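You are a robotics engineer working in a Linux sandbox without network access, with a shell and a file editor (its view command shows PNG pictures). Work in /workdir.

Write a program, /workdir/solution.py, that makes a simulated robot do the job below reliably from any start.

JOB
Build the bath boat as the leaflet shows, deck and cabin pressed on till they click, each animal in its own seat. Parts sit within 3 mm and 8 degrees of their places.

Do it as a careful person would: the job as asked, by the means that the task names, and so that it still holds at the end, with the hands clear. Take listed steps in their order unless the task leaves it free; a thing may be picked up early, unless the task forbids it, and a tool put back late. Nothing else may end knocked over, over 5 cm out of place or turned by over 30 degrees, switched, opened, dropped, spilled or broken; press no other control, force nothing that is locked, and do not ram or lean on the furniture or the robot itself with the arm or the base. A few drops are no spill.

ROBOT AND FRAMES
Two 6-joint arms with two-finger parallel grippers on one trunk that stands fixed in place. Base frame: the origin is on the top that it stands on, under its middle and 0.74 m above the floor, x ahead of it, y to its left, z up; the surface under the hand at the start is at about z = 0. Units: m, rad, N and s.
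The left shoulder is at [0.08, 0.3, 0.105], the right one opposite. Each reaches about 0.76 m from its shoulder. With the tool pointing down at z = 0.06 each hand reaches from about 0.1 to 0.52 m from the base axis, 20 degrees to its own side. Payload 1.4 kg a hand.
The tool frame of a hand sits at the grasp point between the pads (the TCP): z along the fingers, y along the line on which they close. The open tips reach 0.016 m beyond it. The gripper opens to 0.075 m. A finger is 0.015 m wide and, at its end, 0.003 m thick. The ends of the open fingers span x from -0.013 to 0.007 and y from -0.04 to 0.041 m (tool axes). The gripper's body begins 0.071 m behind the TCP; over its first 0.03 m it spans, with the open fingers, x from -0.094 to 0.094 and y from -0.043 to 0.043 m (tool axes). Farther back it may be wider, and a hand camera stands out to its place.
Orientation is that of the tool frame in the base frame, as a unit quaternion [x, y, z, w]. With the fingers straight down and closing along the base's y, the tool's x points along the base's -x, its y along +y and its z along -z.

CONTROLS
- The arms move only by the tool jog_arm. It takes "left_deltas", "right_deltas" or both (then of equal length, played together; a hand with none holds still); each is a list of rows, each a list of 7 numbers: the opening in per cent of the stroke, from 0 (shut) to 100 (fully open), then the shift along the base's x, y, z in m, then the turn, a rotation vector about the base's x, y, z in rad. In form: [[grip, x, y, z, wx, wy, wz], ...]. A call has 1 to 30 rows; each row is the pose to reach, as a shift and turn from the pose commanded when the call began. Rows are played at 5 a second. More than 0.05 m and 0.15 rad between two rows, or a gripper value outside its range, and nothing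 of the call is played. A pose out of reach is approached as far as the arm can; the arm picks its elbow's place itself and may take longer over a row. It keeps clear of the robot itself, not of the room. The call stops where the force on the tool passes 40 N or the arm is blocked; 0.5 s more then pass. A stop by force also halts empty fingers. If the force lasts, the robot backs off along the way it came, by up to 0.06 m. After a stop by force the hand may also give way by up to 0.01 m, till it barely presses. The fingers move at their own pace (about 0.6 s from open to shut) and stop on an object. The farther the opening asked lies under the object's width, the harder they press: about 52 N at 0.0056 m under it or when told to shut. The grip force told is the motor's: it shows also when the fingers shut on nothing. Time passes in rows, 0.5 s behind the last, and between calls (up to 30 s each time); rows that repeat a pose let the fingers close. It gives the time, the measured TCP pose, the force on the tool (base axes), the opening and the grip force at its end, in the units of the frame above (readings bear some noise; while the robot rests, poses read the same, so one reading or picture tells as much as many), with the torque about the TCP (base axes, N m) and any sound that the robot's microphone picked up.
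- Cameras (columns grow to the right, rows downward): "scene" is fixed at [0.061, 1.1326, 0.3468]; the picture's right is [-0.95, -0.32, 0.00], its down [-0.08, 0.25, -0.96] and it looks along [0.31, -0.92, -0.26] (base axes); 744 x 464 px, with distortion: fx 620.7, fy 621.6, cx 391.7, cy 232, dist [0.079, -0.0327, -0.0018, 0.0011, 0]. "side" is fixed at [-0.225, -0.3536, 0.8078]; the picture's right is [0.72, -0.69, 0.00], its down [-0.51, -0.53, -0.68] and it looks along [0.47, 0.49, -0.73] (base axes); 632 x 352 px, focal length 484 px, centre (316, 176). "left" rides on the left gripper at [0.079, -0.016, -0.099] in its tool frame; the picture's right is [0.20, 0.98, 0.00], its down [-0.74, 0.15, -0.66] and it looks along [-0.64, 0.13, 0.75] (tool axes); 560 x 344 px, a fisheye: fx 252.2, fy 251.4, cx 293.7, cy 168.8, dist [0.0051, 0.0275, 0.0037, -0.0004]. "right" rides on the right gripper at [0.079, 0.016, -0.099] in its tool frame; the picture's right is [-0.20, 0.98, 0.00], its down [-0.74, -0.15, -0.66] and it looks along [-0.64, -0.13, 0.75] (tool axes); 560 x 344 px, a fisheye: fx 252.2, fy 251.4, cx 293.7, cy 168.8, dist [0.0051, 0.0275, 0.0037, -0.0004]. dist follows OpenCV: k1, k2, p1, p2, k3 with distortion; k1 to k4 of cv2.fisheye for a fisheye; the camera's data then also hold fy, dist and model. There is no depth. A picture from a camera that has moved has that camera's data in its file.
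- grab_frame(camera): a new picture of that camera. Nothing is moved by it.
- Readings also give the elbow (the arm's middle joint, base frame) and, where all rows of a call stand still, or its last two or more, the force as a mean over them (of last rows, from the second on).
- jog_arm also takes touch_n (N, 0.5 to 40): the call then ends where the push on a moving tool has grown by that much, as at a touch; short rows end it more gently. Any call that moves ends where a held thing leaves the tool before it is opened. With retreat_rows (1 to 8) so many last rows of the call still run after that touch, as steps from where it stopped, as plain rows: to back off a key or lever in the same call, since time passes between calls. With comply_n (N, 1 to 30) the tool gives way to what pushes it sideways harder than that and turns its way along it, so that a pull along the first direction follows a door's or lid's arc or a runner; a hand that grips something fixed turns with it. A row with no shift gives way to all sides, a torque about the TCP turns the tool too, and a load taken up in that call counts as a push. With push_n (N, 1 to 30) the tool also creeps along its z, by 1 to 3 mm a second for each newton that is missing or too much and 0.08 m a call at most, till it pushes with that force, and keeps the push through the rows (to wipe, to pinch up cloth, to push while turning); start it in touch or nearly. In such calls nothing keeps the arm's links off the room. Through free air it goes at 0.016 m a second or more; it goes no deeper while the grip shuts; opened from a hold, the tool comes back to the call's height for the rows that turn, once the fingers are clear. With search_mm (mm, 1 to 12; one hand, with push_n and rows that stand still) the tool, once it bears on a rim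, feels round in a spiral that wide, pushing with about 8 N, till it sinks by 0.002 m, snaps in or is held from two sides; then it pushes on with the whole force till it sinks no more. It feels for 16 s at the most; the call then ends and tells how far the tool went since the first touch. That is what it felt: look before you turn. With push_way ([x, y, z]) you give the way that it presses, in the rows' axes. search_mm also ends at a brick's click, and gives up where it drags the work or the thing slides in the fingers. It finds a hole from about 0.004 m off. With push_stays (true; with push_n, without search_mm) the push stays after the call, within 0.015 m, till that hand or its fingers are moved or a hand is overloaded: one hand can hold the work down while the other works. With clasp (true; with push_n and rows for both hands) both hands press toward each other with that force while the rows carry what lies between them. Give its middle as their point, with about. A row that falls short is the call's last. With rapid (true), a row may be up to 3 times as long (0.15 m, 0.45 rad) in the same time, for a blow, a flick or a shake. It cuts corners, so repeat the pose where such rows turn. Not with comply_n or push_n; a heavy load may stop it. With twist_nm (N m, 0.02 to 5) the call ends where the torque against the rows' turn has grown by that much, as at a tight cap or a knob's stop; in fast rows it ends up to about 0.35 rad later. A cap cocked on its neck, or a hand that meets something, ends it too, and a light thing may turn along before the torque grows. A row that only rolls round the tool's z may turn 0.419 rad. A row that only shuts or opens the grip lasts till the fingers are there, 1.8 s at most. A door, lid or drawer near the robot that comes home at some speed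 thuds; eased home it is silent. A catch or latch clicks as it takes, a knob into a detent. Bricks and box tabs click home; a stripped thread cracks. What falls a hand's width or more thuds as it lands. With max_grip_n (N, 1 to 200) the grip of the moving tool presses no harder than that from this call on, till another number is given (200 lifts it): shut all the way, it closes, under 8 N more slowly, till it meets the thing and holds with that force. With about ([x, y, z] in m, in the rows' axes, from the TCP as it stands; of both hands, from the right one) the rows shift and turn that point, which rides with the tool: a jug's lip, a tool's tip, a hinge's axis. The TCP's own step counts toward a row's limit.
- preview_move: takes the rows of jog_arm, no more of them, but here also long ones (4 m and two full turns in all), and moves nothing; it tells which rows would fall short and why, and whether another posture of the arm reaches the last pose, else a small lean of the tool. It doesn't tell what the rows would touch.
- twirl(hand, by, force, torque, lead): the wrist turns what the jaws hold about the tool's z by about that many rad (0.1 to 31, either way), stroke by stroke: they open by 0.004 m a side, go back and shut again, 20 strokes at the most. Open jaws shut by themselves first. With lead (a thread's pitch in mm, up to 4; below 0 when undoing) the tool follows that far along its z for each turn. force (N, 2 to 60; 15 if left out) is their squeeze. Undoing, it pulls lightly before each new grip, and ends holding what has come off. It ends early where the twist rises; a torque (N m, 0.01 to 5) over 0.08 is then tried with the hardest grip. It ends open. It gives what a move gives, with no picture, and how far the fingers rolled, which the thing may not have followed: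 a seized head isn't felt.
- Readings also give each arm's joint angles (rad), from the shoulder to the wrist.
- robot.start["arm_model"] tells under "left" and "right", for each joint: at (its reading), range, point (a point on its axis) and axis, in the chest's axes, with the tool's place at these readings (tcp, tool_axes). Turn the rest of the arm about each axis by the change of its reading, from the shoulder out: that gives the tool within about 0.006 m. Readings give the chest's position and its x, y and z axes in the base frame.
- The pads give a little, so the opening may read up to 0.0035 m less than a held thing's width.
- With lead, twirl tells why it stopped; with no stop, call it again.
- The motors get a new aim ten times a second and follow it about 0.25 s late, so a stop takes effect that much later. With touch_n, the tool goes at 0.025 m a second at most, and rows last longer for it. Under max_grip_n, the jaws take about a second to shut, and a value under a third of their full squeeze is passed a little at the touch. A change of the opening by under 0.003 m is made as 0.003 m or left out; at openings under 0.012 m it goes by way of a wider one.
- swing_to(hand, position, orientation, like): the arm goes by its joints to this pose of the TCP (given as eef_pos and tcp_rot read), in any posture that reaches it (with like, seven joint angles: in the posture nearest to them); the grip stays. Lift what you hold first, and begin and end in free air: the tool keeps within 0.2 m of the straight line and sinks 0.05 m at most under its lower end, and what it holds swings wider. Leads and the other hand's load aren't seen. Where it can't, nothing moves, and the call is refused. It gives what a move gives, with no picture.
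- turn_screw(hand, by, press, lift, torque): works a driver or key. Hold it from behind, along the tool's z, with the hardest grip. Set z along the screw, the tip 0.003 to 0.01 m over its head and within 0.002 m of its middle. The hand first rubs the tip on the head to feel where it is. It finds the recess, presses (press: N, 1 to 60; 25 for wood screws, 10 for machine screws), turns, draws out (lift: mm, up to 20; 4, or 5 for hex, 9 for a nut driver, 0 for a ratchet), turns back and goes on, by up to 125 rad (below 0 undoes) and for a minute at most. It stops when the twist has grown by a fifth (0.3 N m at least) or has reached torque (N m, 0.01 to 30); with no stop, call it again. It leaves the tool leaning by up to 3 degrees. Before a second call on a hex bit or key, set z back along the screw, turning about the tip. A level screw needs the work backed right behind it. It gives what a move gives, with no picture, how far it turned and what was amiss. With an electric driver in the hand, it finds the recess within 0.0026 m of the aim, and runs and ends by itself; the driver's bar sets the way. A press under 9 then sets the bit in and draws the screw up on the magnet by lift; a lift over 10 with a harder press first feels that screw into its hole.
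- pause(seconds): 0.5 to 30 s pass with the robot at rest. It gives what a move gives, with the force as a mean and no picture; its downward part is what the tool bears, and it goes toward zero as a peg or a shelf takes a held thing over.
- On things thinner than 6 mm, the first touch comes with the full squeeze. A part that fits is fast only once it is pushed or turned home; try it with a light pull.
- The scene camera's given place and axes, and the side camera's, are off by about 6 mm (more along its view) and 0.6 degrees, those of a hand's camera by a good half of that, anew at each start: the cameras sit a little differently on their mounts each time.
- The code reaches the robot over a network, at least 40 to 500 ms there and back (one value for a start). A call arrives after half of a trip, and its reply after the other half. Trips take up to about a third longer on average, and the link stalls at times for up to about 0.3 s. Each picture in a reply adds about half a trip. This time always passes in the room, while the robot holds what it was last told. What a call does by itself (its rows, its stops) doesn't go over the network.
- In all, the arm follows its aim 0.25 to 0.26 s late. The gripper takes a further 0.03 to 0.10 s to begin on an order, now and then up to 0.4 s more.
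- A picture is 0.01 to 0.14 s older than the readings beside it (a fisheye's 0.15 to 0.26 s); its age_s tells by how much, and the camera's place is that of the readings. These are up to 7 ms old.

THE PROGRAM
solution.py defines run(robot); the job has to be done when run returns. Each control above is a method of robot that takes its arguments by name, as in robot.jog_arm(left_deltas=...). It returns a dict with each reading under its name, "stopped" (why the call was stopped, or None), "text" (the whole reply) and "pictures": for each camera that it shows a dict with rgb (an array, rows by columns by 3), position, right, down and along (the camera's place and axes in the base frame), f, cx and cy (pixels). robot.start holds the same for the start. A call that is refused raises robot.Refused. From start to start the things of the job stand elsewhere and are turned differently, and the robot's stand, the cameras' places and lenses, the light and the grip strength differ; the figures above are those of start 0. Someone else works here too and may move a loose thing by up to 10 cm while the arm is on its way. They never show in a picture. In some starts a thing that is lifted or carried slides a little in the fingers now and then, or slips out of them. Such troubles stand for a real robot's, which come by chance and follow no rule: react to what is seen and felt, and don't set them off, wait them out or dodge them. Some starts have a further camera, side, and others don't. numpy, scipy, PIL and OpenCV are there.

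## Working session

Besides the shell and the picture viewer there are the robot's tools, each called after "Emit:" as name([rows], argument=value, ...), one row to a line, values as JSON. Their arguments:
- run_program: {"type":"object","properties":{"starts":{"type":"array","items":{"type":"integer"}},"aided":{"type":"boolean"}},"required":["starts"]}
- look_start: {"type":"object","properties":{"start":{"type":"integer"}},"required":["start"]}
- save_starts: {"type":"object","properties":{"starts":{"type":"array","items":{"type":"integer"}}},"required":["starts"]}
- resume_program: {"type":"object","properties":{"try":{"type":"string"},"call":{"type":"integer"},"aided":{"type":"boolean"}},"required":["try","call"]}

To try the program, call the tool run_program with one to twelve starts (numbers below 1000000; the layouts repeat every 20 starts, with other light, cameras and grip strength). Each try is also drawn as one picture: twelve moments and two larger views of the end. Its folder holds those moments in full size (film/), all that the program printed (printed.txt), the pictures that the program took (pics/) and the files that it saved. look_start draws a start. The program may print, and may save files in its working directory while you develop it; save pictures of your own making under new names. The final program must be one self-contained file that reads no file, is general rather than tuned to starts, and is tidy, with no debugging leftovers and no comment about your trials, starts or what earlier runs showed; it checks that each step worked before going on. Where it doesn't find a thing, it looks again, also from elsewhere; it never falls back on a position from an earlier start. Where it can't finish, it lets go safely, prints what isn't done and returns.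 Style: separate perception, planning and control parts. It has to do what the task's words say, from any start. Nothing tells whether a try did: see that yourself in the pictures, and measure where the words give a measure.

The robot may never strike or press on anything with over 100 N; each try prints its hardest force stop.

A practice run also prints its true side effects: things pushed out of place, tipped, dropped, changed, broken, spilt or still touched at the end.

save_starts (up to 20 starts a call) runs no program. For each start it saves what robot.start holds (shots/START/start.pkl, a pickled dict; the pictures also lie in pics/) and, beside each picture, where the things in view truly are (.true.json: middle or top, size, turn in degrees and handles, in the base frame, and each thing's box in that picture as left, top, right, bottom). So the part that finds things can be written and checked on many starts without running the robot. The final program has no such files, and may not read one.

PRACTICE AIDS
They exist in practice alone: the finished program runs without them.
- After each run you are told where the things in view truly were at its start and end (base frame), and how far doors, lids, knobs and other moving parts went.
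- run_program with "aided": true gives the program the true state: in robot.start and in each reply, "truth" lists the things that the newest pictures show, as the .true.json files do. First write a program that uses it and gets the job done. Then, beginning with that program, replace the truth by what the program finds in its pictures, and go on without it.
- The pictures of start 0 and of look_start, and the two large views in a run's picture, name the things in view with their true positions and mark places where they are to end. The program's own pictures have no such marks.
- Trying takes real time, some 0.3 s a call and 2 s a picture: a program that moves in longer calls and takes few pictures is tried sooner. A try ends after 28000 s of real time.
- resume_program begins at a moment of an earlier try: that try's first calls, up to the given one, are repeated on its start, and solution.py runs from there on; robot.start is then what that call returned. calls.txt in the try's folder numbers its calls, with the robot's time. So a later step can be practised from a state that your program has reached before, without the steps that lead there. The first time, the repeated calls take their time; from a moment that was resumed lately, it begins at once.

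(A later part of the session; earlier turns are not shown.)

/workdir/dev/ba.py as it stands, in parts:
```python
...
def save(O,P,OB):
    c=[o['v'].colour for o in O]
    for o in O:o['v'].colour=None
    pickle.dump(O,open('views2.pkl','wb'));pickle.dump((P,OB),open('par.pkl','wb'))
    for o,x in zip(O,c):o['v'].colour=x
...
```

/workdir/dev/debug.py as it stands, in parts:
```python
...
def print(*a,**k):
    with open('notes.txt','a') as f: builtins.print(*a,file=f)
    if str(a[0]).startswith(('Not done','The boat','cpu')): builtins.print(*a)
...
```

View /workdir/dev/m309.png

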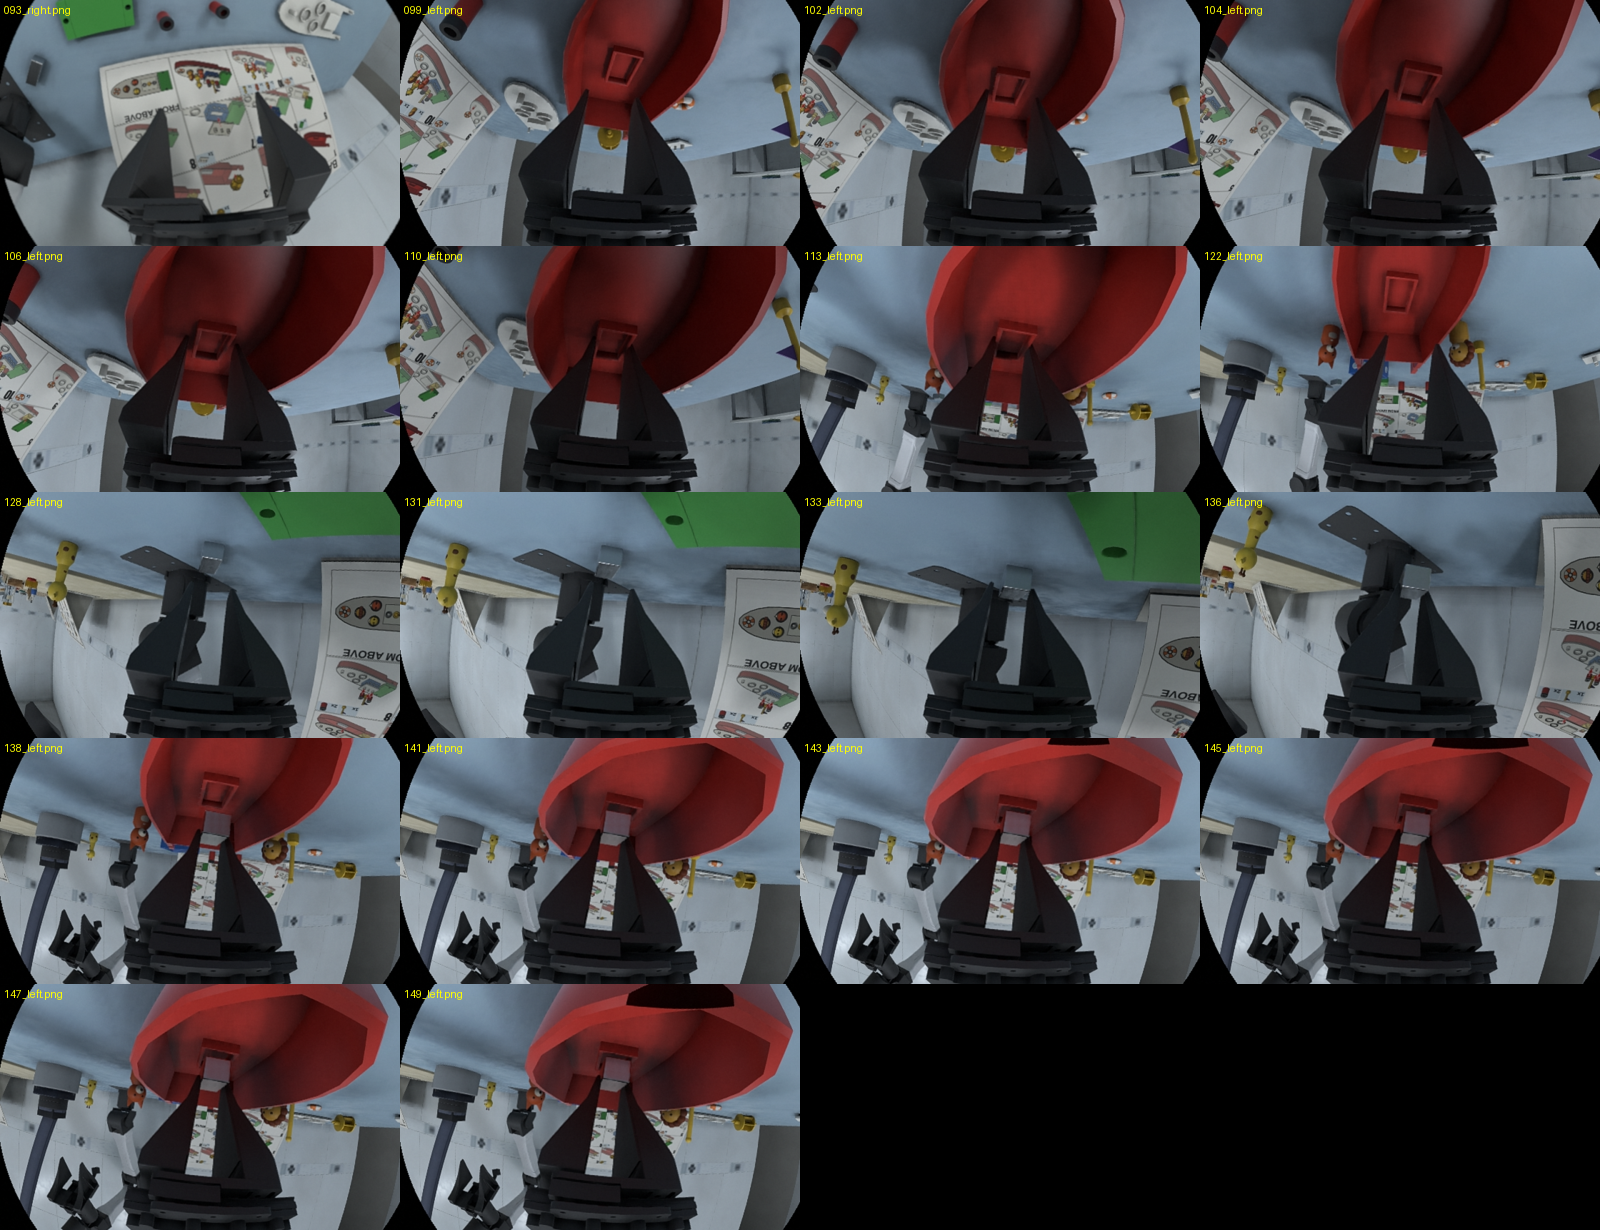

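```bash
cd /workdir; python3 - <<'E'
from PIL import Image, ImageDraw
import glob,re,os,json
d='runs/051_start309/pics/'
fs=sorted(f for f in glob.glob(d+'*.png') if 150<=int(os.path.basename(f)[:3])<=215)
for f in fs:
    j=json.load(open(f[:-4]+'.json'));print(os.path.basename(f),[round(v,3) for v in j['position']], {k:j[k] for k in j if 'time' in k})
W,H=480,295
n=len(fs);cols=3;rows=(n+cols-1)//cols
im=Image.new('RGB',(W*cols,H*rows))
for i,f in enumerate(fs):
    p=Image.open(f).convert('RGB').resize((W,H));ImageDraw.Draw(p).text((4,4),os.path.basename(f),fill=(255,255,0))
    im.paste(p,(W*(i%cols),H*(i//cols)))
im.save('/workdir/dev/m309.png');print(im.size)
E
```

```text
153_left.png [0.276, 0.316, 0.044] {}
159_left.png [0.291, 0.333, 0.083] {}
164_right.png [0.499, -0.049, 0.042] {}
169_right.png [0.388, -0.111, 0.208] {}
172_right.png [0.268, -0.196, 0.236] {}
176_left.png [0.253, 0.242, 0.239] {}
178_right.png [0.496, -0.243, 0.246] {}
182_left.png [0.167, 0.49, 0.283] {}
184_right.png [0.351, -0.099, 0.2] {}
187_left.png [-0.093, 0.506, 0.266] {}
189_left.png [0.214, 0.59, 0.207] {}
192_right.png [0.05, -0.14, 0.224] {}
195_right.png [0.196, -0.144, 0.282] {}
197_right.png [0.426, -0.038, 0.139] {}
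201_right.png [0.19, -0.03, 0.171] {}
203_right.png [0.187, -0.032, 0.162] {}
205_right.png [0.188, -0.033, 0.132] {}
208_right.png [0.19, -0.033, 0.143] {}
210_right.png [0.095, -0.162, 0.159] {}
(1440, 2065)
```

View /workdir/dev/m309.png

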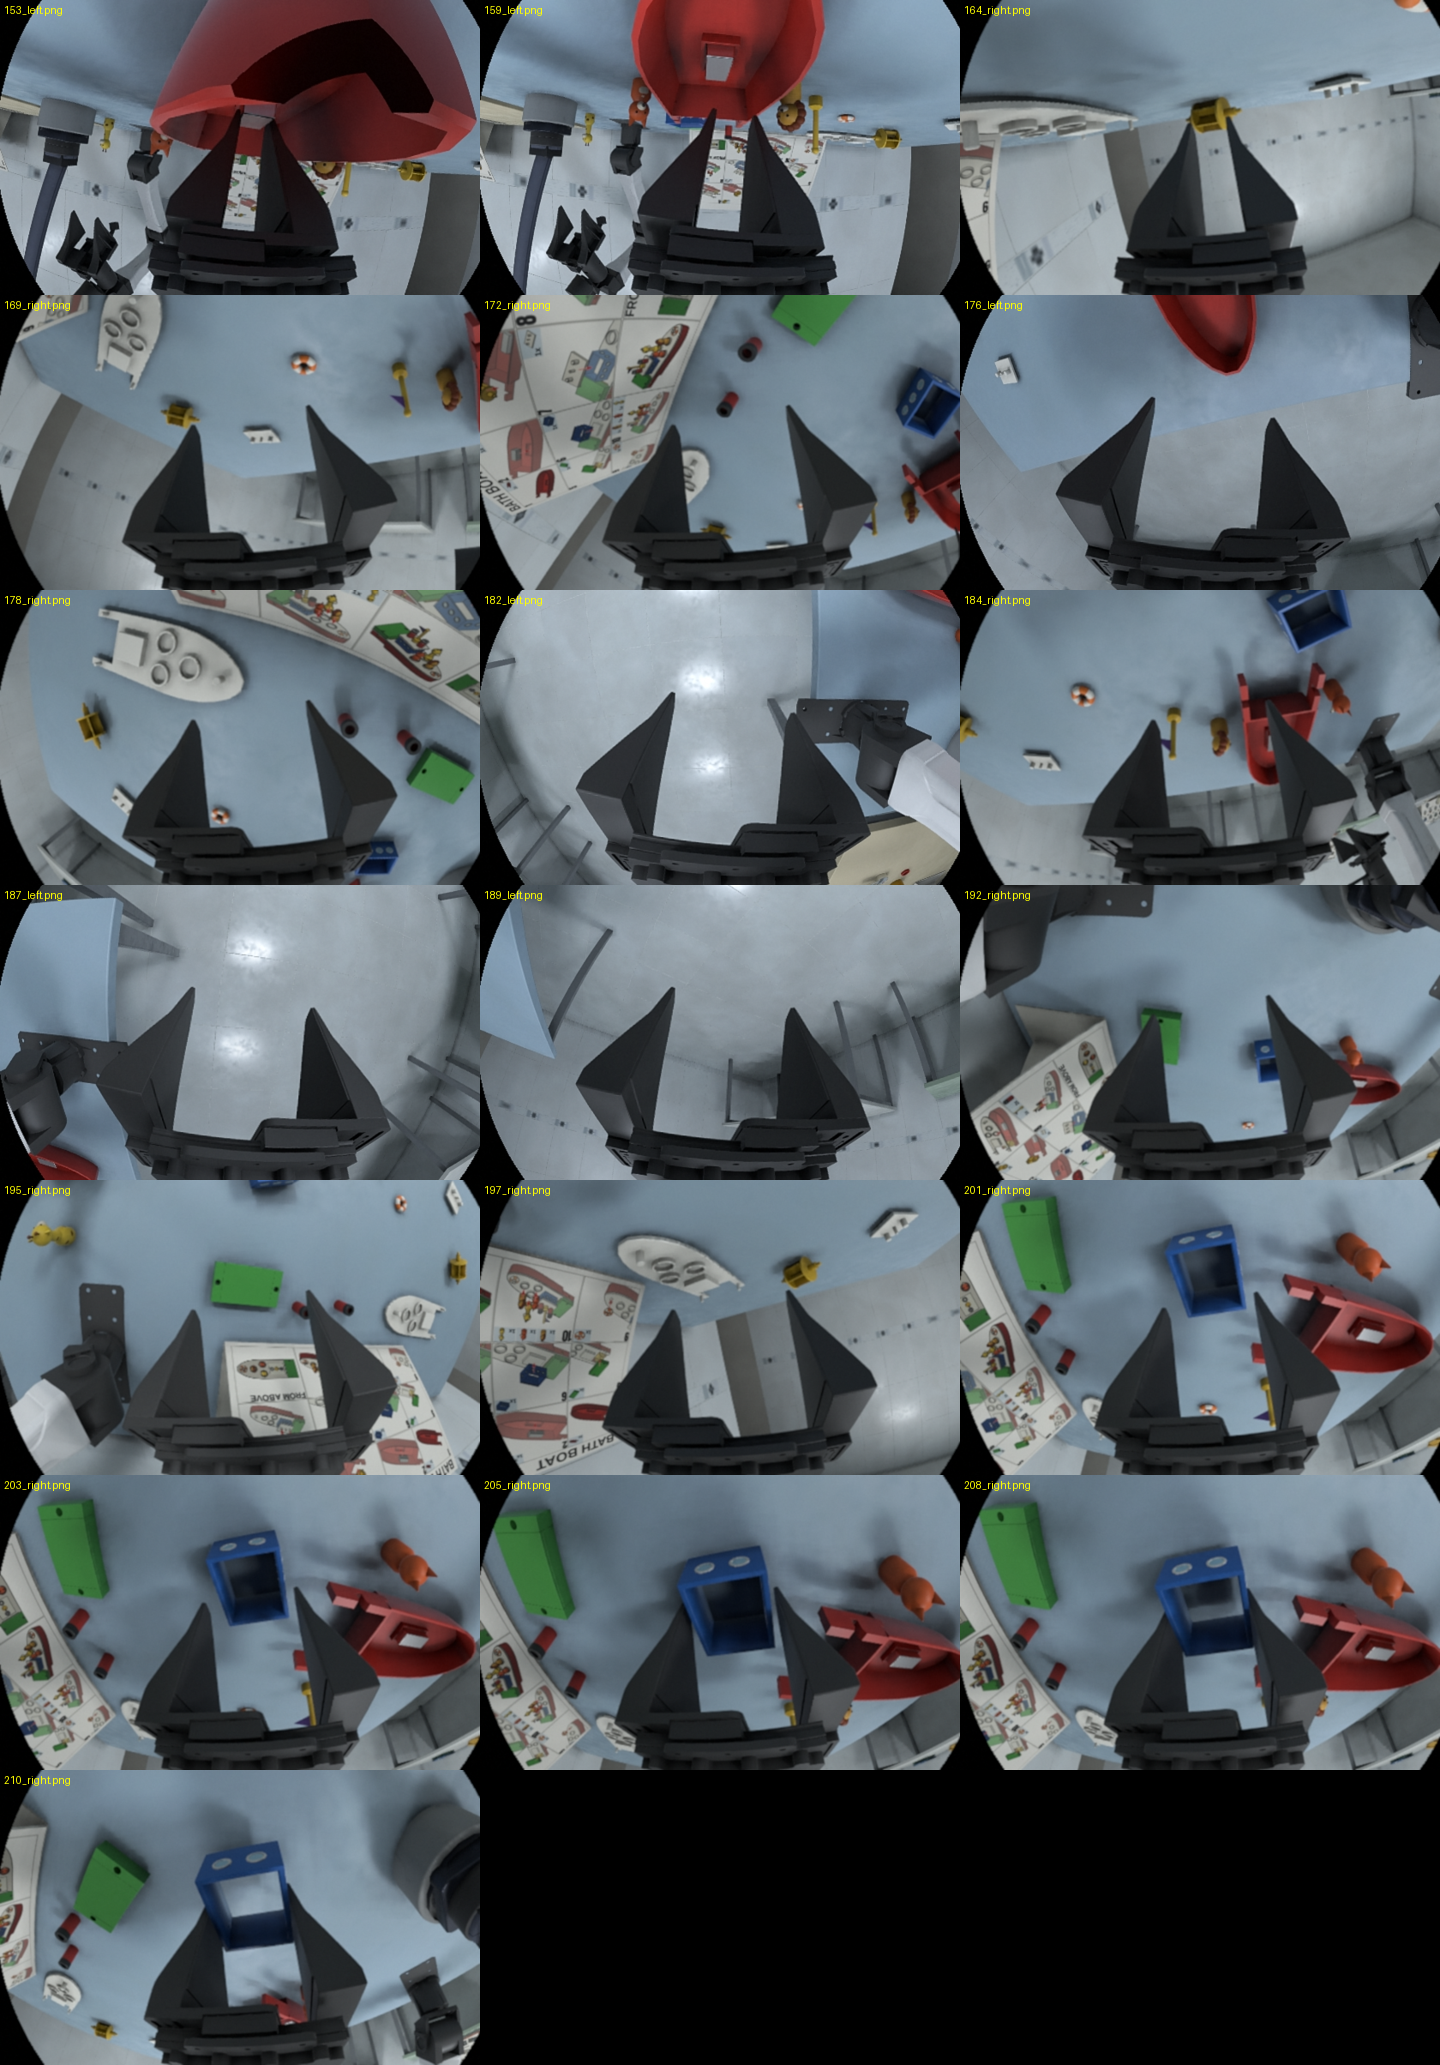

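```bash
cd /workdir; wc -l src/*; ls dev | tr '\n' ' '; grep -n "^class \|^def \|^    def " src/4*.py src/5*.py src/6*.py | awk -F: '{print $1":"$2":"$3}' | cut -c1-150
```

```text
    25 src/00_header.py
   121 src/10_maths.py
   274 src/20_mesh.py
   115 src/22_shapes.py
   110 src/24_robot.py
    45 src/26_job.py
    29 src/28_palette.py
   200 src/30_view.py
   160 src/32_belief.py
   197 src/34_fit.py
   242 src/35_detect.py
   487 src/36_world.py
   180 src/40_room.py
   112 src/42_grasps.py
   312 src/44_hops.py
    90 src/46_scout.py
   196 src/50_driver.py
   292 src/52_skills.py
   196 src/60_job.py
  3383 total
a.out armdata.pkl armfit.py armfit2.py b.out ba.py ba_init.py build.py chk.py collect.py common.py crops.py debug.py det0.pkl det10.pkl e1.py e130.py e131.py e132.py e133.py e134.py e135.py e140.py e141.py e142.py e2.py e3.py e4.py e5.py e6.py e7.py ed.py fake.py finger.pkl fitfinger.py fr.py icmd.py inject.py judge.py kin0.py lag.pkl lay.py lea0.pkl lea1.pkl lint.py load.py log.py m304.png m309.png noside.py paint.pkl pal0.py par.pkl rel.py replay.py see.py shapes.py snap.py t1.py t10.py t100.py t101.py t102.py t103.py t104.py t105.py t106.py t107.py t108.py t11.py t11b.out t12.py t13.py t14.py t15.py t15b.out t16.py t17.py t2.py t20.py t21.py t22.py t22a.out t22b.out t23.py t24.py t25.py t26.py t27.py t28.py t29.py t3.py t30.py t31.py t32.py t33.py t34.py t35.py t36.py t37.py t38.py t39.py t4.py t40.py t41.py t42.py t43.py t44.py t45.py t46.py t47.py t48.py t49.py t5.py t50.py t51.py t52.py t6.py t60.py t61.py t62.py t63.py t64.py t65.py t66.py t67.py t7.py t70.py t71.py t72.py t73.py t74.py t8.out t8.py t80.py t81.py t82.py t83.py t84.py t85.py t86.py t87.py t88.py t89.py t9.py t90.py t91.py t92.py t93.py t94.py t95.py t96.py t97.py t98.py t99.py tools.py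 tshort.py txt.py v views.pkl views2.pkl x1.py x_prev.py src/40_room.py:6:def probes_on(mesh, spacing, margin, chosen=lambda points
src/40_room.py:13:def beads(start, end, radius)
src/40_room.py:30:def finger_probes(width)
src/40_room.py:34:def camera_probes(sign)
src/40_room.py:39:def load_probes(mesh)
src/40_room.py:43:def gaps_to(mesh, frame, points, radii, within=0.03)
src/40_room.py:55:def guarded(gaps, margin, least=None)
src/40_room.py:61:class Room
src/40_room.py:64:    def __init__(self, world, arm, width, load=None, without=())
src/40_room.py:82:    def as_it_is(cls, world, arm)
src/40_room.py:85:    def avoid(self, links)
src/40_room.py:89:    def clearance(self, joints)
src/40_room.py:93:    def _clearance(self, joints)
src/40_room.py:107:    def _own_gaps(self, joints)
src/40_room.py:119:    def heights(self, joints)
src/40_room.py:123:    def way_out(self, tool, way, gap)
src/40_room.py:130:    def route(self, start, goal, floor, margin)
src/40_room.py:166:def legs_miss(nodes, posture)
src/40_room.py:173:def detours(start, goal, count=70)
src/42_grasps.py:7:class Pinch
src/42_grasps.py:50:def in_fingers_way(points, width)
src/42_grasps.py:60:class Grasps
src/42_grasps.py:67:    def __init__(self, design)
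src/42_grasps.py:93:    def clear_table(self, frame)
src/42_grasps.py:98:    def shared(self, costs)
src/42_grasps.py:104:    def pinch_of(self, index)
src/42_grasps.py:107:    def gaps_from(self, tool)
src/44_hops.py:10:def seat_error(world, part)
src/44_hops.py:17:def sits_well(world, part, leeway=1.0)
src/44_hops.py:25:def raised(frames, height)
src/44_hops.py:29:def backed(tools, distance)
src/44_hops.py:33:def strain(joints, balks=())
src/44_hops.py:43:class Station
src/44_hops.py:49:    def __init__(self, world, part, frame, lift=LIFT, slack=PICK_SLACK, care=1.0)
src/44_hops.py:56:    def postures(self, arm, chosen)
src/44_hops.py:62:    def reach_costs(self, arm, chosen)
src/44_hops.py:67:    def bare_costs(self)
src/44_hops.py:71:    def costs(self, arm, chosen=None)
src/44_hops.py:87:    def least_cost(self)
src/44_hops.py:90:    def _room(self, arm, width)
src/44_hops.py:96:def seat_station(world, part)
src/44_hops.py:104:class Hop
src/44_hops.py:115:def cheapest(hops)
src/44_hops.py:120:def best_hop(part, arm, pick_costs, place_costs, site=None)
src/44_hops.py:128:def free_sites(world, part, rest, spacing=0.025)
src/44_hops.py:151:def kindred(grasps, costs, most=30)
src/44_hops.py:159:def pick_costs(world, part)
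src/44_hops.py:168:def plan_hop(world, part)
src/44_hops.py:183:def hop_to_table(world, part, rest, picks, onward)
src/44_hops.py:207:def hopes_at(stations, end)
src/44_hops.py:219:def plan_clearing(world, part)
src/44_hops.py:225:def boxed_in(world, part)
src/44_hops.py:237:def hindrances(world, part)
src/44_hops.py:245:def nominal_frame(design)
src/44_hops.py:253:def obstruction(world, part, berths)
src/44_hops.py:267:def build_costs(world, berths)
src/44_hops.py:294:def plan_berth(world, hull)
src/46_scout.py:8:def random_postures(count, low, high)
src/46_scout.py:16:def in_the_clear(world, room, joints)
src/46_scout.py:22:def waiting_postures(world, arm, other_links)
src/46_scout.py:35:class Scout
src/46_scout.py:38:    def __init__(self, world)
src/46_scout.py:46:    def renew(self, around=None)
src/46_scout.py:52:    def take_in(self, look)
src/46_scout.py:60:    def _sharpness(view, points)
src/46_scout.py:65:    def next_views(self)
src/46_scout.py:74:    def views_of(self, points, weights, arms=None)
src/50_driver.py:6:class Setback(Exception)
src/50_driver.py:9:    def __init__(self, reason, gravity=1)
src/50_driver.py:17:class Driver
src/50_driver.py:27:    def __init__(self, robot, world)
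src/50_driver.py:37:    def friction(self, arm)
src/50_driver.py:40:    def lead(self, arm, ways)
src/50_driver.py:44:    def look(self, camera)
src/50_driver.py:47:    def send(self, arm, commands)
src/50_driver.py:66:    def _keep_track(self, arm, rows, tools)
src/50_driver.py:80:    def _check(self, arm, asked)
src/50_driver.py:94:    def _steps(sign, start, end)
src/50_driver.py:102:    def follow(self, arm, rows)
src/50_driver.py:110:    def travel(self, arm, goal, floor)
src/50_driver.py:123:    def line(arm, start, end, shares, ways)
src/50_driver.py:128:    def glide(self, arm, end)
src/50_driver.py:135:    def approach(self, arm, start, end, straight=0.0, learn=True)
src/50_driver.py:159:    def _learn(self, arm, overrun)
src/50_driver.py:174:    def carry_on(self, arm, start, end)
src/50_driver.py:181:    def press(self, arm, point, force)
src/50_driver.py:189:    def relax(self, arm)
src/50_driver.py:194:    def set_fingers(self, arm, width)
src/52_skills.py:6:class Worker
src/52_skills.py:9:    def __init__(self, robot)
src/52_skills.py:15:    def look(self, arm)
src/52_skills.py:20:    def sight(self, arm, thing, surely=False)
src/52_skills.py:28:    def visit(self, views)
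src/52_skills.py:37:    def survey(self, wanted, most=30)
src/52_skills.py:46:    def examine(self, parts)
src/52_skills.py:51:    def park(self, arm, other_links)
src/52_skills.py:55:    def _go_to_any(self, arm, postures, floor)
src/52_skills.py:60:    def make_way(self, arm, other_links)
src/52_skills.py:66:    def reach(self, arm, tool, floor)
src/52_skills.py:74:    def withdraw(self, arm)
src/52_skills.py:83:    def _get_clear(self, arm)
src/52_skills.py:91:    def open_hand(self, arm, width)
src/52_skills.py:98:    def pick(self, hop)
src/52_skills.py:133:    def _take_hold(arm, part, pinch, grasp)
src/52_skills.py:148:    def let_go(self, arm, parent)
src/52_skills.py:159:    def put_down(self, hop)
src/52_skills.py:186:class Seating
src/52_skills.py:191:    def __init__(self, worker, hop)
src/52_skills.py:202:    def tool(self, height)
src/52_skills.py:206:    def offset(self)
src/52_skills.py:209:    def carry_out(self)
src/52_skills.py:226:    def _find_boat(self)
src/52_skills.py:238:    def _approach(self, height, learn)
src/52_skills.py:241:    def _in_doubt(self)
src/52_skills.py:246:    def _line_up(self)
src/52_skills.py:259:    def _enter(self)
src/52_skills.py:269:    def _go_home(self)
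src/52_skills.py:283:    def _leave(self)
src/60_job.py:6:class Builder
src/60_job.py:12:    def __init__(self, robot)
src/60_job.py:21:    def undone(self)
src/60_job.py:24:    def build(self)
src/60_job.py:32:    def clear_hands(self)
src/60_job.py:37:    def _working_on(self, part)
src/60_job.py:48:    def _count_setback(self, part, gravity)
src/60_job.py:54:    def _seek_anew(self, part)
src/60_job.py:58:    def _advance(self, part)
src/60_job.py:83:    def _options(self, part)
src/60_job.py:103:    def _find(self, parts)
src/60_job.py:114:    def _verify(self, part, look=None)
src/60_job.py:131:    def _inspect(self)
src/60_job.py:147:    def _undo(self, part, seen)
src/60_job.py:158:    def _recover(self)
src/60_job.py:175:    def _wind_up(self, arm)
src/60_job.py:187:def run(robot)
```

```bash
cd /workdir; cat src/24_robot.py src/26_job.py src/42_grasps.py
```

```text
# ======================================================================================
# Models: the robot
# ======================================================================================

SIDES = {"left": 1, "right": -1}
UPPER_ARM, FOREARM, ELBOW_RISE, WRIST_DROP = 0.264, 0.245, 0.06, 0.074
WRIST_TO_TOOL = np.array([0.044, 0, 0.1663])
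JOINT_LOW = np.array([-2.583, -1.535, 0.035, -1.535, 0.035, -2.059])
JOINT_HIGH = np.array([3.019, 2.059, 3.054, 1.535, 3.106, 2.059])
SAFE_LOW = np.array([-2.5, -1.0, 0.55, -1.43, 0.4, -1.95])
SAFE_HIGH = np.array([2.5, 1.95, 2.85, 1.47, 2.75, 1.95])
STROKE = 0.075
FINGER_TIP = 0.0157

FINGER_SECTIONS = [  # z, front and back x, inner and outer y at the front, inner y at the back
    (-56.7, 4.8, -80, 3.8, 25.3, 3.8), (-50.2, 4.8, -65.7, 3.2, 25.1, 3.8),
    (-11.2, 6.7, -29.2, 0.7, 7.1, 0.6), (15.7, 6.1, -5.5, -0.1, 2.7, -0.2)]


def finger_mesh(sign):
    return Mesh([loft([[(back, sign * heel, z), (front, sign * inner, z), (front, sign * outer, z),
                        (back, sign * (heel + outer) / 2, z)]
                       for z, front, back, inner, outer, heel in FINGER_SECTIONS], BLACK)])


FINGERS = [finger_mesh(sign) for sign in BOTH]
PALM = Mesh([], [prism(rectangle(-94, 4, -64, 64), -84, -54, BLACK),
                 rod((-44, 0, -84), (-44, 0, -195), (31, 31), BLACK)])
HAND_SPACE = Mesh([], [prism(rectangle(-94, 100, -64, 64), -125, -50, BLACK), *PALM.vague,
                       prism(rectangle(-65, 8, -64, 64), -50, 16, BLACK)])
LINKS = [
    Mesh([], [prism(centred(76, 204), -110, -100, BLACK), rod((0, 0, -105), (0, 0, -35), (42, 36), BLACK)]),
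    Mesh([], [prism(centred(90, 76, 10), -40, 35, BLACK)]),
    Mesh([], [prism(centred(62, 62), 0, 200, WHITE), prism(centred(74, 74), 200, 298, BLACK)]),
    Mesh([], [prism(rectangle(50, 220, -28, 28), 32, 88, WHITE), prism(centred(90, 74, 15), -30, 92, BLACK)]),
    Mesh([], [prism(centred(66, 70), -35, 33, BLACK), rod((25, 0, -74), (98, 0, -74), (35, 35), BLACK)]),
]
FOOT_SPACE = Mesh([], [prism(centred(60, 210), -110, -59, BLACK)])  # the robot keeps its hands out of it
SHOULDER_SPACE = Mesh([], [*LINKS[0].vague, rod((0, 0, -40), (0, 0, 130), (75, 90), BLACK, 12)])
POST = Mesh([], [rod((0, 0, 0), (0, 0, 45), (52, 52), WHITE), rod((0, 0, 45), (0, 0, 100), (42, 30), BLACK),
                 rod((0, 0, 80), (-175, 0, 560), (22, 22), BLACK)])


@functools.lru_cache(8)
def gripper_mesh(width):
    return Mesh([placed(mesh.solids[0], np.eye(3), (0, sign * width / 2 / MM, 0))
                 for mesh, sign in zip(FINGERS, BOTH)])


def foot_of(sign):
    return shift(0.06, 0.3 * sign, 0.105)


def link_frames(sign, q):
    """The frames of an ideal arm's foot, five links and tool, stacked on the third-last axis."""
    q = np.moveaxis(np.asarray(q), -1, 0)
    steps = [pose(rot_z(-sign * q[0])), pose(rot_y(q[1]), (0.02, 0, 0)),
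             pose(rot_y(q[2] - np.pi / 2), (0, 0, UPPER_ARM)),
             pose(rot_y(q[3] - np.pi / 2), (FOREARM, 0, ELBOW_RISE)),
             pose(rot_x(sign * (q[4] - np.pi / 2)), (0, 0, -WRIST_DROP)),
             pose(rot_z(sign * q[5])) @ pose(DOWN) @ pose(None, WRIST_TO_TOOL)]
    foot = np.broadcast_to(foot_of(sign), steps[0].shape)
    return np.stack(list(itertools.accumulate(steps, np.matmul, initial=foot)), -3)


def ideal_tool(sign, q):
    return link_frames(sign, q)[..., 6, :, :]


def ideal_joints(sign, tool):
    """The joints that take an ideal arm's tool to a pose; NaN where it is too far."""
    wrist = tool[..., :3, 3] - tool[..., :3, :3] @ WRIST_TO_TOOL - foot_of(sign)[:3, 3]
    bearing = np.arctan2(wrist[..., 1], wrist[..., 0])
    turn = rot_z(-bearing) @ tool[..., :3, :3] @ DOWN
    pitch = np.arctan2(turn[..., 0, 2], turn[..., 2, 2])
    out = norm(wrist[..., :2]) - 0.02 + WRIST_DROP * np.sin(pitch)
    up = wrist[..., 2] + WRIST_DROP * np.cos(pitch)
    lower_arm = math.hypot(FOREARM, ELBOW_RISE)
    cosine = (out ** 2 + up ** 2 - UPPER_ARM ** 2 - lower_arm ** 2) / (2 * UPPER_ARM * lower_arm)
    bend = np.arccos(np.where(np.abs(cosine) < 1, cosine, np.nan))
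    shoulder = np.arctan2(out, up) - np.arctan2(lower_arm * np.sin(bend),
                                                UPPER_ARM + lower_arm * cosine)
    elbow = bend + math.atan2(ELBOW_RISE, FOREARM)
    return np.stack([-sign * bearing, shoulder, elbow, wrap(pitch + np.pi - shoulder - elbow),
                     np.pi / 2 - sign * np.arcsin(np.clip(turn[..., 1, 2], -1, 1)),
                     sign * np.arctan2(turn[..., 1, 0], turn[..., 1, 1])], -1)


def joint_twists(sign, frames):
    """How each joint moves and turns the tool: a 6 x 6 matrix with a column for each."""
    axes = np.array([-sign * frames[1, :3, 2], frames[2, :3, 1], frames[3, :3, 1],
                     frames[4, :3, 1], sign * frames[5, :3, 0], -sign * frames[6, :3, 2]])
    pivots = frames[[1, 2, 3, 4, 5, 5], :3, 3]
    return np.c_[np.cross(axes, frames[6, :3, 3] - pivots), axes].T


def gravity_torques(sign, q):
    """The torque (N m) that the arm's own weight puts on each joint."""
    frames = link_frames(sign, q)
    twists, tool = joint_twists(sign, frames), frames[6, :3, 3]
    shoulder, elbow, forearm_end, wrist = frames[2:6, :3, 3]
    loads = [((shoulder + elbow) / 2, 1.4), ((elbow + forearm_end) / 2, 1.0),
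             ((forearm_end + wrist) / 2, 0.45), (wrist, 0.4), (carry(frames[6], (-0.03, 0, -0.1)), 0.8)]
    torques = np.zeros(6)
    for last, (centre, mass) in enumerate(loads, 2):
        weight = -9.81 * mass * UP
        torques[:last] += (np.r_[weight, np.cross(centre - tool, weight)] @ twists)[:last]
    return torques


# ======================================================================================
# Models: the job
# ======================================================================================

ROUND = 0


@dataclasses.dataclass(eq=False)
class Design:
    """A part as the leaflet shows it. Lengths are in mm."""

    name: str
    mesh: Mesh
    base: str = None  # the part that takes it
    seat: tuple = (0, 0, 0)  # where it sits on that part
    entry: float = 0  # how far over its seat it meets that part, if it is out of line
    turns: int = 1  # in how many ways it can be turned in its seat
    clicks: bool = False
    rolls: bool = False  # whether it is a wheel on an axle along its y

    @property
    def figure(self):
        """Whether it has to face one way in a round seat that doesn't guide it."""
        return self.turns == 1 and self.base is not None and not self.clicks


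FUNNEL = funnel_mesh()
STEPS = [
    Design("hull", hull_mesh()),
    Design("ballast", ballast_mesh(), "hull", (9.1, 0, 4.1), 6, 2),
    Design("wheel", wheel_mesh(), "hull", (-107.6, 0, 7.1), 13, 2, rolls=True),
    Design("deck", deck_mesh(), "hull", (0, 0, 35), 5, clicks=True),
    Design("hood", hood_mesh(), "deck", (-107.1, 0, 9.3), 14, 2),
    Design("cabin", cabin_mesh(), "deck", (-38.2, 0, 9.3), 10, 2, clicks=True),
    Design("roof", roof_mesh(), "cabin", (0, 0, 26.8), 6.6, 2),
    Design("aft funnel", FUNNEL, "roof", (-22.1, 0, 10.8), 12.4, ROUND),
    Design("fore funnel", FUNNEL, "roof", (22.1, 0, 10.8), 12.4, ROUND),
    Design("mast", mast_mesh(), "roof", (0, 0, 10.8), 12.4),
    Design("lifebuoy", lifebuoy_mesh(), "deck", (107, 0, 9.3), 16, ROUND),
    Design("lion", lion_mesh(), "deck", (*SEATS["lion"], 9.3), 6.7),
    Design("giraffe", giraffe_mesh(), "deck", (*SEATS["giraffe"], 9.3), 6.7),
    Design("fox", fox_mesh(), "deck", (*SEATS["fox"], 9.3), 6.7),
]
LEAFLET = Design("leaflet", leaflet_mesh())

# ======================================================================================
# Planning: grasps
# ======================================================================================


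@dataclasses.dataclass
class Pinch:
    """Two opposite faces of a part that the pads can hold. Lengths are in mm."""

    at: tuple  # the point between the pads
    width: float
    ways: tuple  # the headings (degrees) of the line along which the fingers may close
    depths: tuple  # how far the fingertips may go past that point, the best first
    cost: float = 0.0
    seats: bool = True  # whether it is fit to put the part into its seat


ACROSS, ALONG, ANY_WAY = (90, 270), (0, 180), tuple(range(0, 360, 15))
ANIMAL_PINCHES = [Pinch((0, 0, 15), 23.6, ANY_WAY, (5, 2)), Pinch((0, 0, 35.7), 24.1, ANY_WAY, (7, 3), 1.5)]
FUNNEL_PINCHES = [Pinch((0, 0, 29), 18.5, ANY_WAY, (10, 5, 2)), Pinch((0, 0, 16), 17.5, ANY_WAY, (5,), 0.3)]
PINCHES = {
    "hull": [Pinch((9.1, 0, 8), 24.5, ACROSS, (2.5,)), Pinch((9.1, 0, 8), 50, ALONG, (2.5,), 0.3)],
    "ballast": [Pinch((0, 0, 11), 17, ACROSS, (3, 1), 0.1), Pinch((0, 0, 11), 43.2, ALONG, (3, 1), 0.4)]
    + [Pinch((s * 16, 0, 11), 17, ACROSS, (3, 1), 1.5, False) for s in BOTH],
    "wheel": [Pinch((0, 0, 38.5), 42, ACROSS, (5, 3))]
    + [Pinch((0, s * 31, 22.5), 11.8, ALONG, (6,), 1.0) for s in BOTH],
    "deck": [Pinch((-22, 0, 15), 39.4, (90,), (4, 3)), Pinch((-22, 0, 15), 39.4, (270,), (4, 3), 1.5),
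             Pinch((-38.2, 0, 15), 51.6, ALONG, (4, 3), 0.4)]
    + [Pinch((x, y, 13), 30.6, ANY_WAY, (2.5,), 1.2 + x / 50, False) for x, y in SEATS.values()],
    "hood": [Pinch((0, y, 9), 51.8, ALONG, (6, 3), abs(y) / 30) for y in (0, -20, 20, -35, 35)],
    "cabin": [Pinch((0, 0, 24), 47.8, ACROSS, (8, 3)), Pinch((0, 0, 24), 59.8, ALONG, (8, 3), 0.2)],
    "roof": [Pinch((x, 0, 8.7), 53.6, ACROSS, (5,), abs(x) / 20) for x in (0, -20, 20)]
    + [Pinch((0, y, 8.7), 67.8, ALONG, (5,), 0.6 + abs(y) / 20) for y in (0, -15, 15)]
    + [Pinch((s * 22.1, 0, 18), 9.6, ANY_WAY, (5, 2), 1.5) for s in BOTH],
    "aft funnel": FUNNEL_PINCHES,
    "fore funnel": FUNNEL_PINCHES,
    "mast": [Pinch((0, 0, 8), 17.6, ANY_WAY, (4,)), Pinch((0, 0, 43), 6.8, ANY_WAY, (6,), 0.2),
             Pinch((0, 0, 32), 6.8, ANY_WAY, (6, 0), 0.2)],
    "lifebuoy": [Pinch((0, 0, 5), 31.6, ANY_WAY, (3, 1.5, 0))],
    "lion": ANIMAL_PINCHES + [Pinch((-2, 0, 35.7), 32, ACROSS, (6, 3), 2.0, False)],
    "giraffe": ANIMAL_PINCHES[:1] + [Pinch((0, 0, 57.6), 24.1, ANY_WAY, (7, 3), 1.5),
                                     Pinch((0, 0, 38), 13, ANY_WAY, (5,), 2.0, False)],
    "fox": ANIMAL_PINCHES,
}
SLEWS = {"mast": (-14, 0, 14)}  # a flag needs room on both sides: a touch would turn its mast
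LEANS = [*range(-180, 180, 10), -65, -55, -45, 45, 55]  # degrees about the line of closing
PICK_SLACK, RELEASE_SLACK = 0.011, 0.005  # how much wider than a part the fingers open


def in_fingers_way(points, width):
    """Which points, in the tool's frame, the fingers would sweep over as they close to `width`."""
    x, y, z = np.moveaxis(points / MM, -1, 0)
    levels, *columns = np.transpose(FINGER_SECTIONS)
    front, back, inner, outer, _ = (np.interp(z, levels, column) for column in columns)
    aside, margin = np.abs(y) - width / MM / 2, np.clip(0.2 * (levels[-1] - z) - 1, 0, 4)
    return ((z < levels[-1]) & (x > back - margin) & (x < front + margin)
            & (aside > inner + 2) & (aside < outer + PICK_SLACK / MM / 2 + margin))


class Grasps:
    """All the ways to hold a part: tool poses in its frame, with their widths and costs.

    Grasps that the part's symmetry makes alike share a family. A grasp's depth is how far the
    fingers reach past the part's near end.
    """

    def __init__(self, design):
        self.pinches = PINCHES[design.name]
        tools, widths, costs, kinds = [], [], [], []
        for number, pinch in enumerate(self.pinches):
            period = 360 if any(pinch.at[:2]) else 360 // (design.turns or 360)
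            for way, lean, depth in itertools.product(pinch.ways, LEANS, pinch.depths):
                turn = rot_z((way - 90) * DEG) @ rot_y(lean * DEG) @ DOWN
                lowest = min(turn[2, 2] * depth - 6 * abs(turn[2, 0]), -depth)
                at = (pinch.at - UP * (lowest + depth)) * MM
                tools.append(pose(turn, at) @ shift(z=depth * MM - FINGER_TIP))
                widths.append(pinch.width * MM)
                costs.append(pinch.cost + 0.06 * (pinch.depths[0] - depth))
                kinds.append((number, lean, depth, way % period))
        tools, widths = np.array(tools), np.array(widths)
        slews = np.array(SLEWS.get(design.name, [0])) * DEG
        skin = carry(pose(rot_z(slews)), probes_on(design.mesh, 2.5, 0)[:, :3]).reshape(-1, 3)
        fitting = design.mesh.distance(carry(tools, PALM_PROBES[:, :3])).min(1) > 0
        for k in np.flatnonzero(fitting):
            fitting[k] = not in_fingers_way(carry(invert(tools[k]), skin), widths[k]).any()
        self.tools, self.widths, self.costs = tools[fitting], widths[fitting], np.array(costs)[fitting]
        self.kinds = np.array(kinds)[fitting]
        self.families = np.unique(self.kinds, axis=0, return_inverse=True)[1].ravel()
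        points = carry(invert(self.tools), load_probes(design.mesh)[:, :3])
        ahead = (np.abs(points[..., 0] + 0.005) < 0.03) & (np.abs(points[..., 1]) < self.widths[:, None] / 2 + 0.02)
        self.depths = FINGER_TIP - np.where(ahead, points[..., 2], 0.01).min(1)

    def clear_table(self, frame):
        """Which grasps keep the hand above the table while the part has this pose."""
        tools, probes = frame @ self.tools, np.r_[finger_probes(self.widths.min()), PALM_PROBES, camera_probes(0)]
        return np.min(tools[:, 2, :3] @ probes[:, :3].T - probes[:, 3], 1) + tools[:, 2, 3] > TIGHT

    def shared(self, costs):
        """For each grasp, the least cost in its family."""
        least = np.full(self.families.max() + 1, np.inf)
        np.minimum.at(least, self.families, costs)
        return least[self.families]

    def pinch_of(self, index):
        return self.pinches[int(self.kinds[index, 0])]

    def gaps_from(self, tool):
        """How unlike a tool pose each grasp is; a centimetre counts as much as 0.2 rad."""
        return norm(difference(self.tools, tool) * [20, 20, 20, 1, 1, 1])


grasps_of = functools.cache(Grasps)
```

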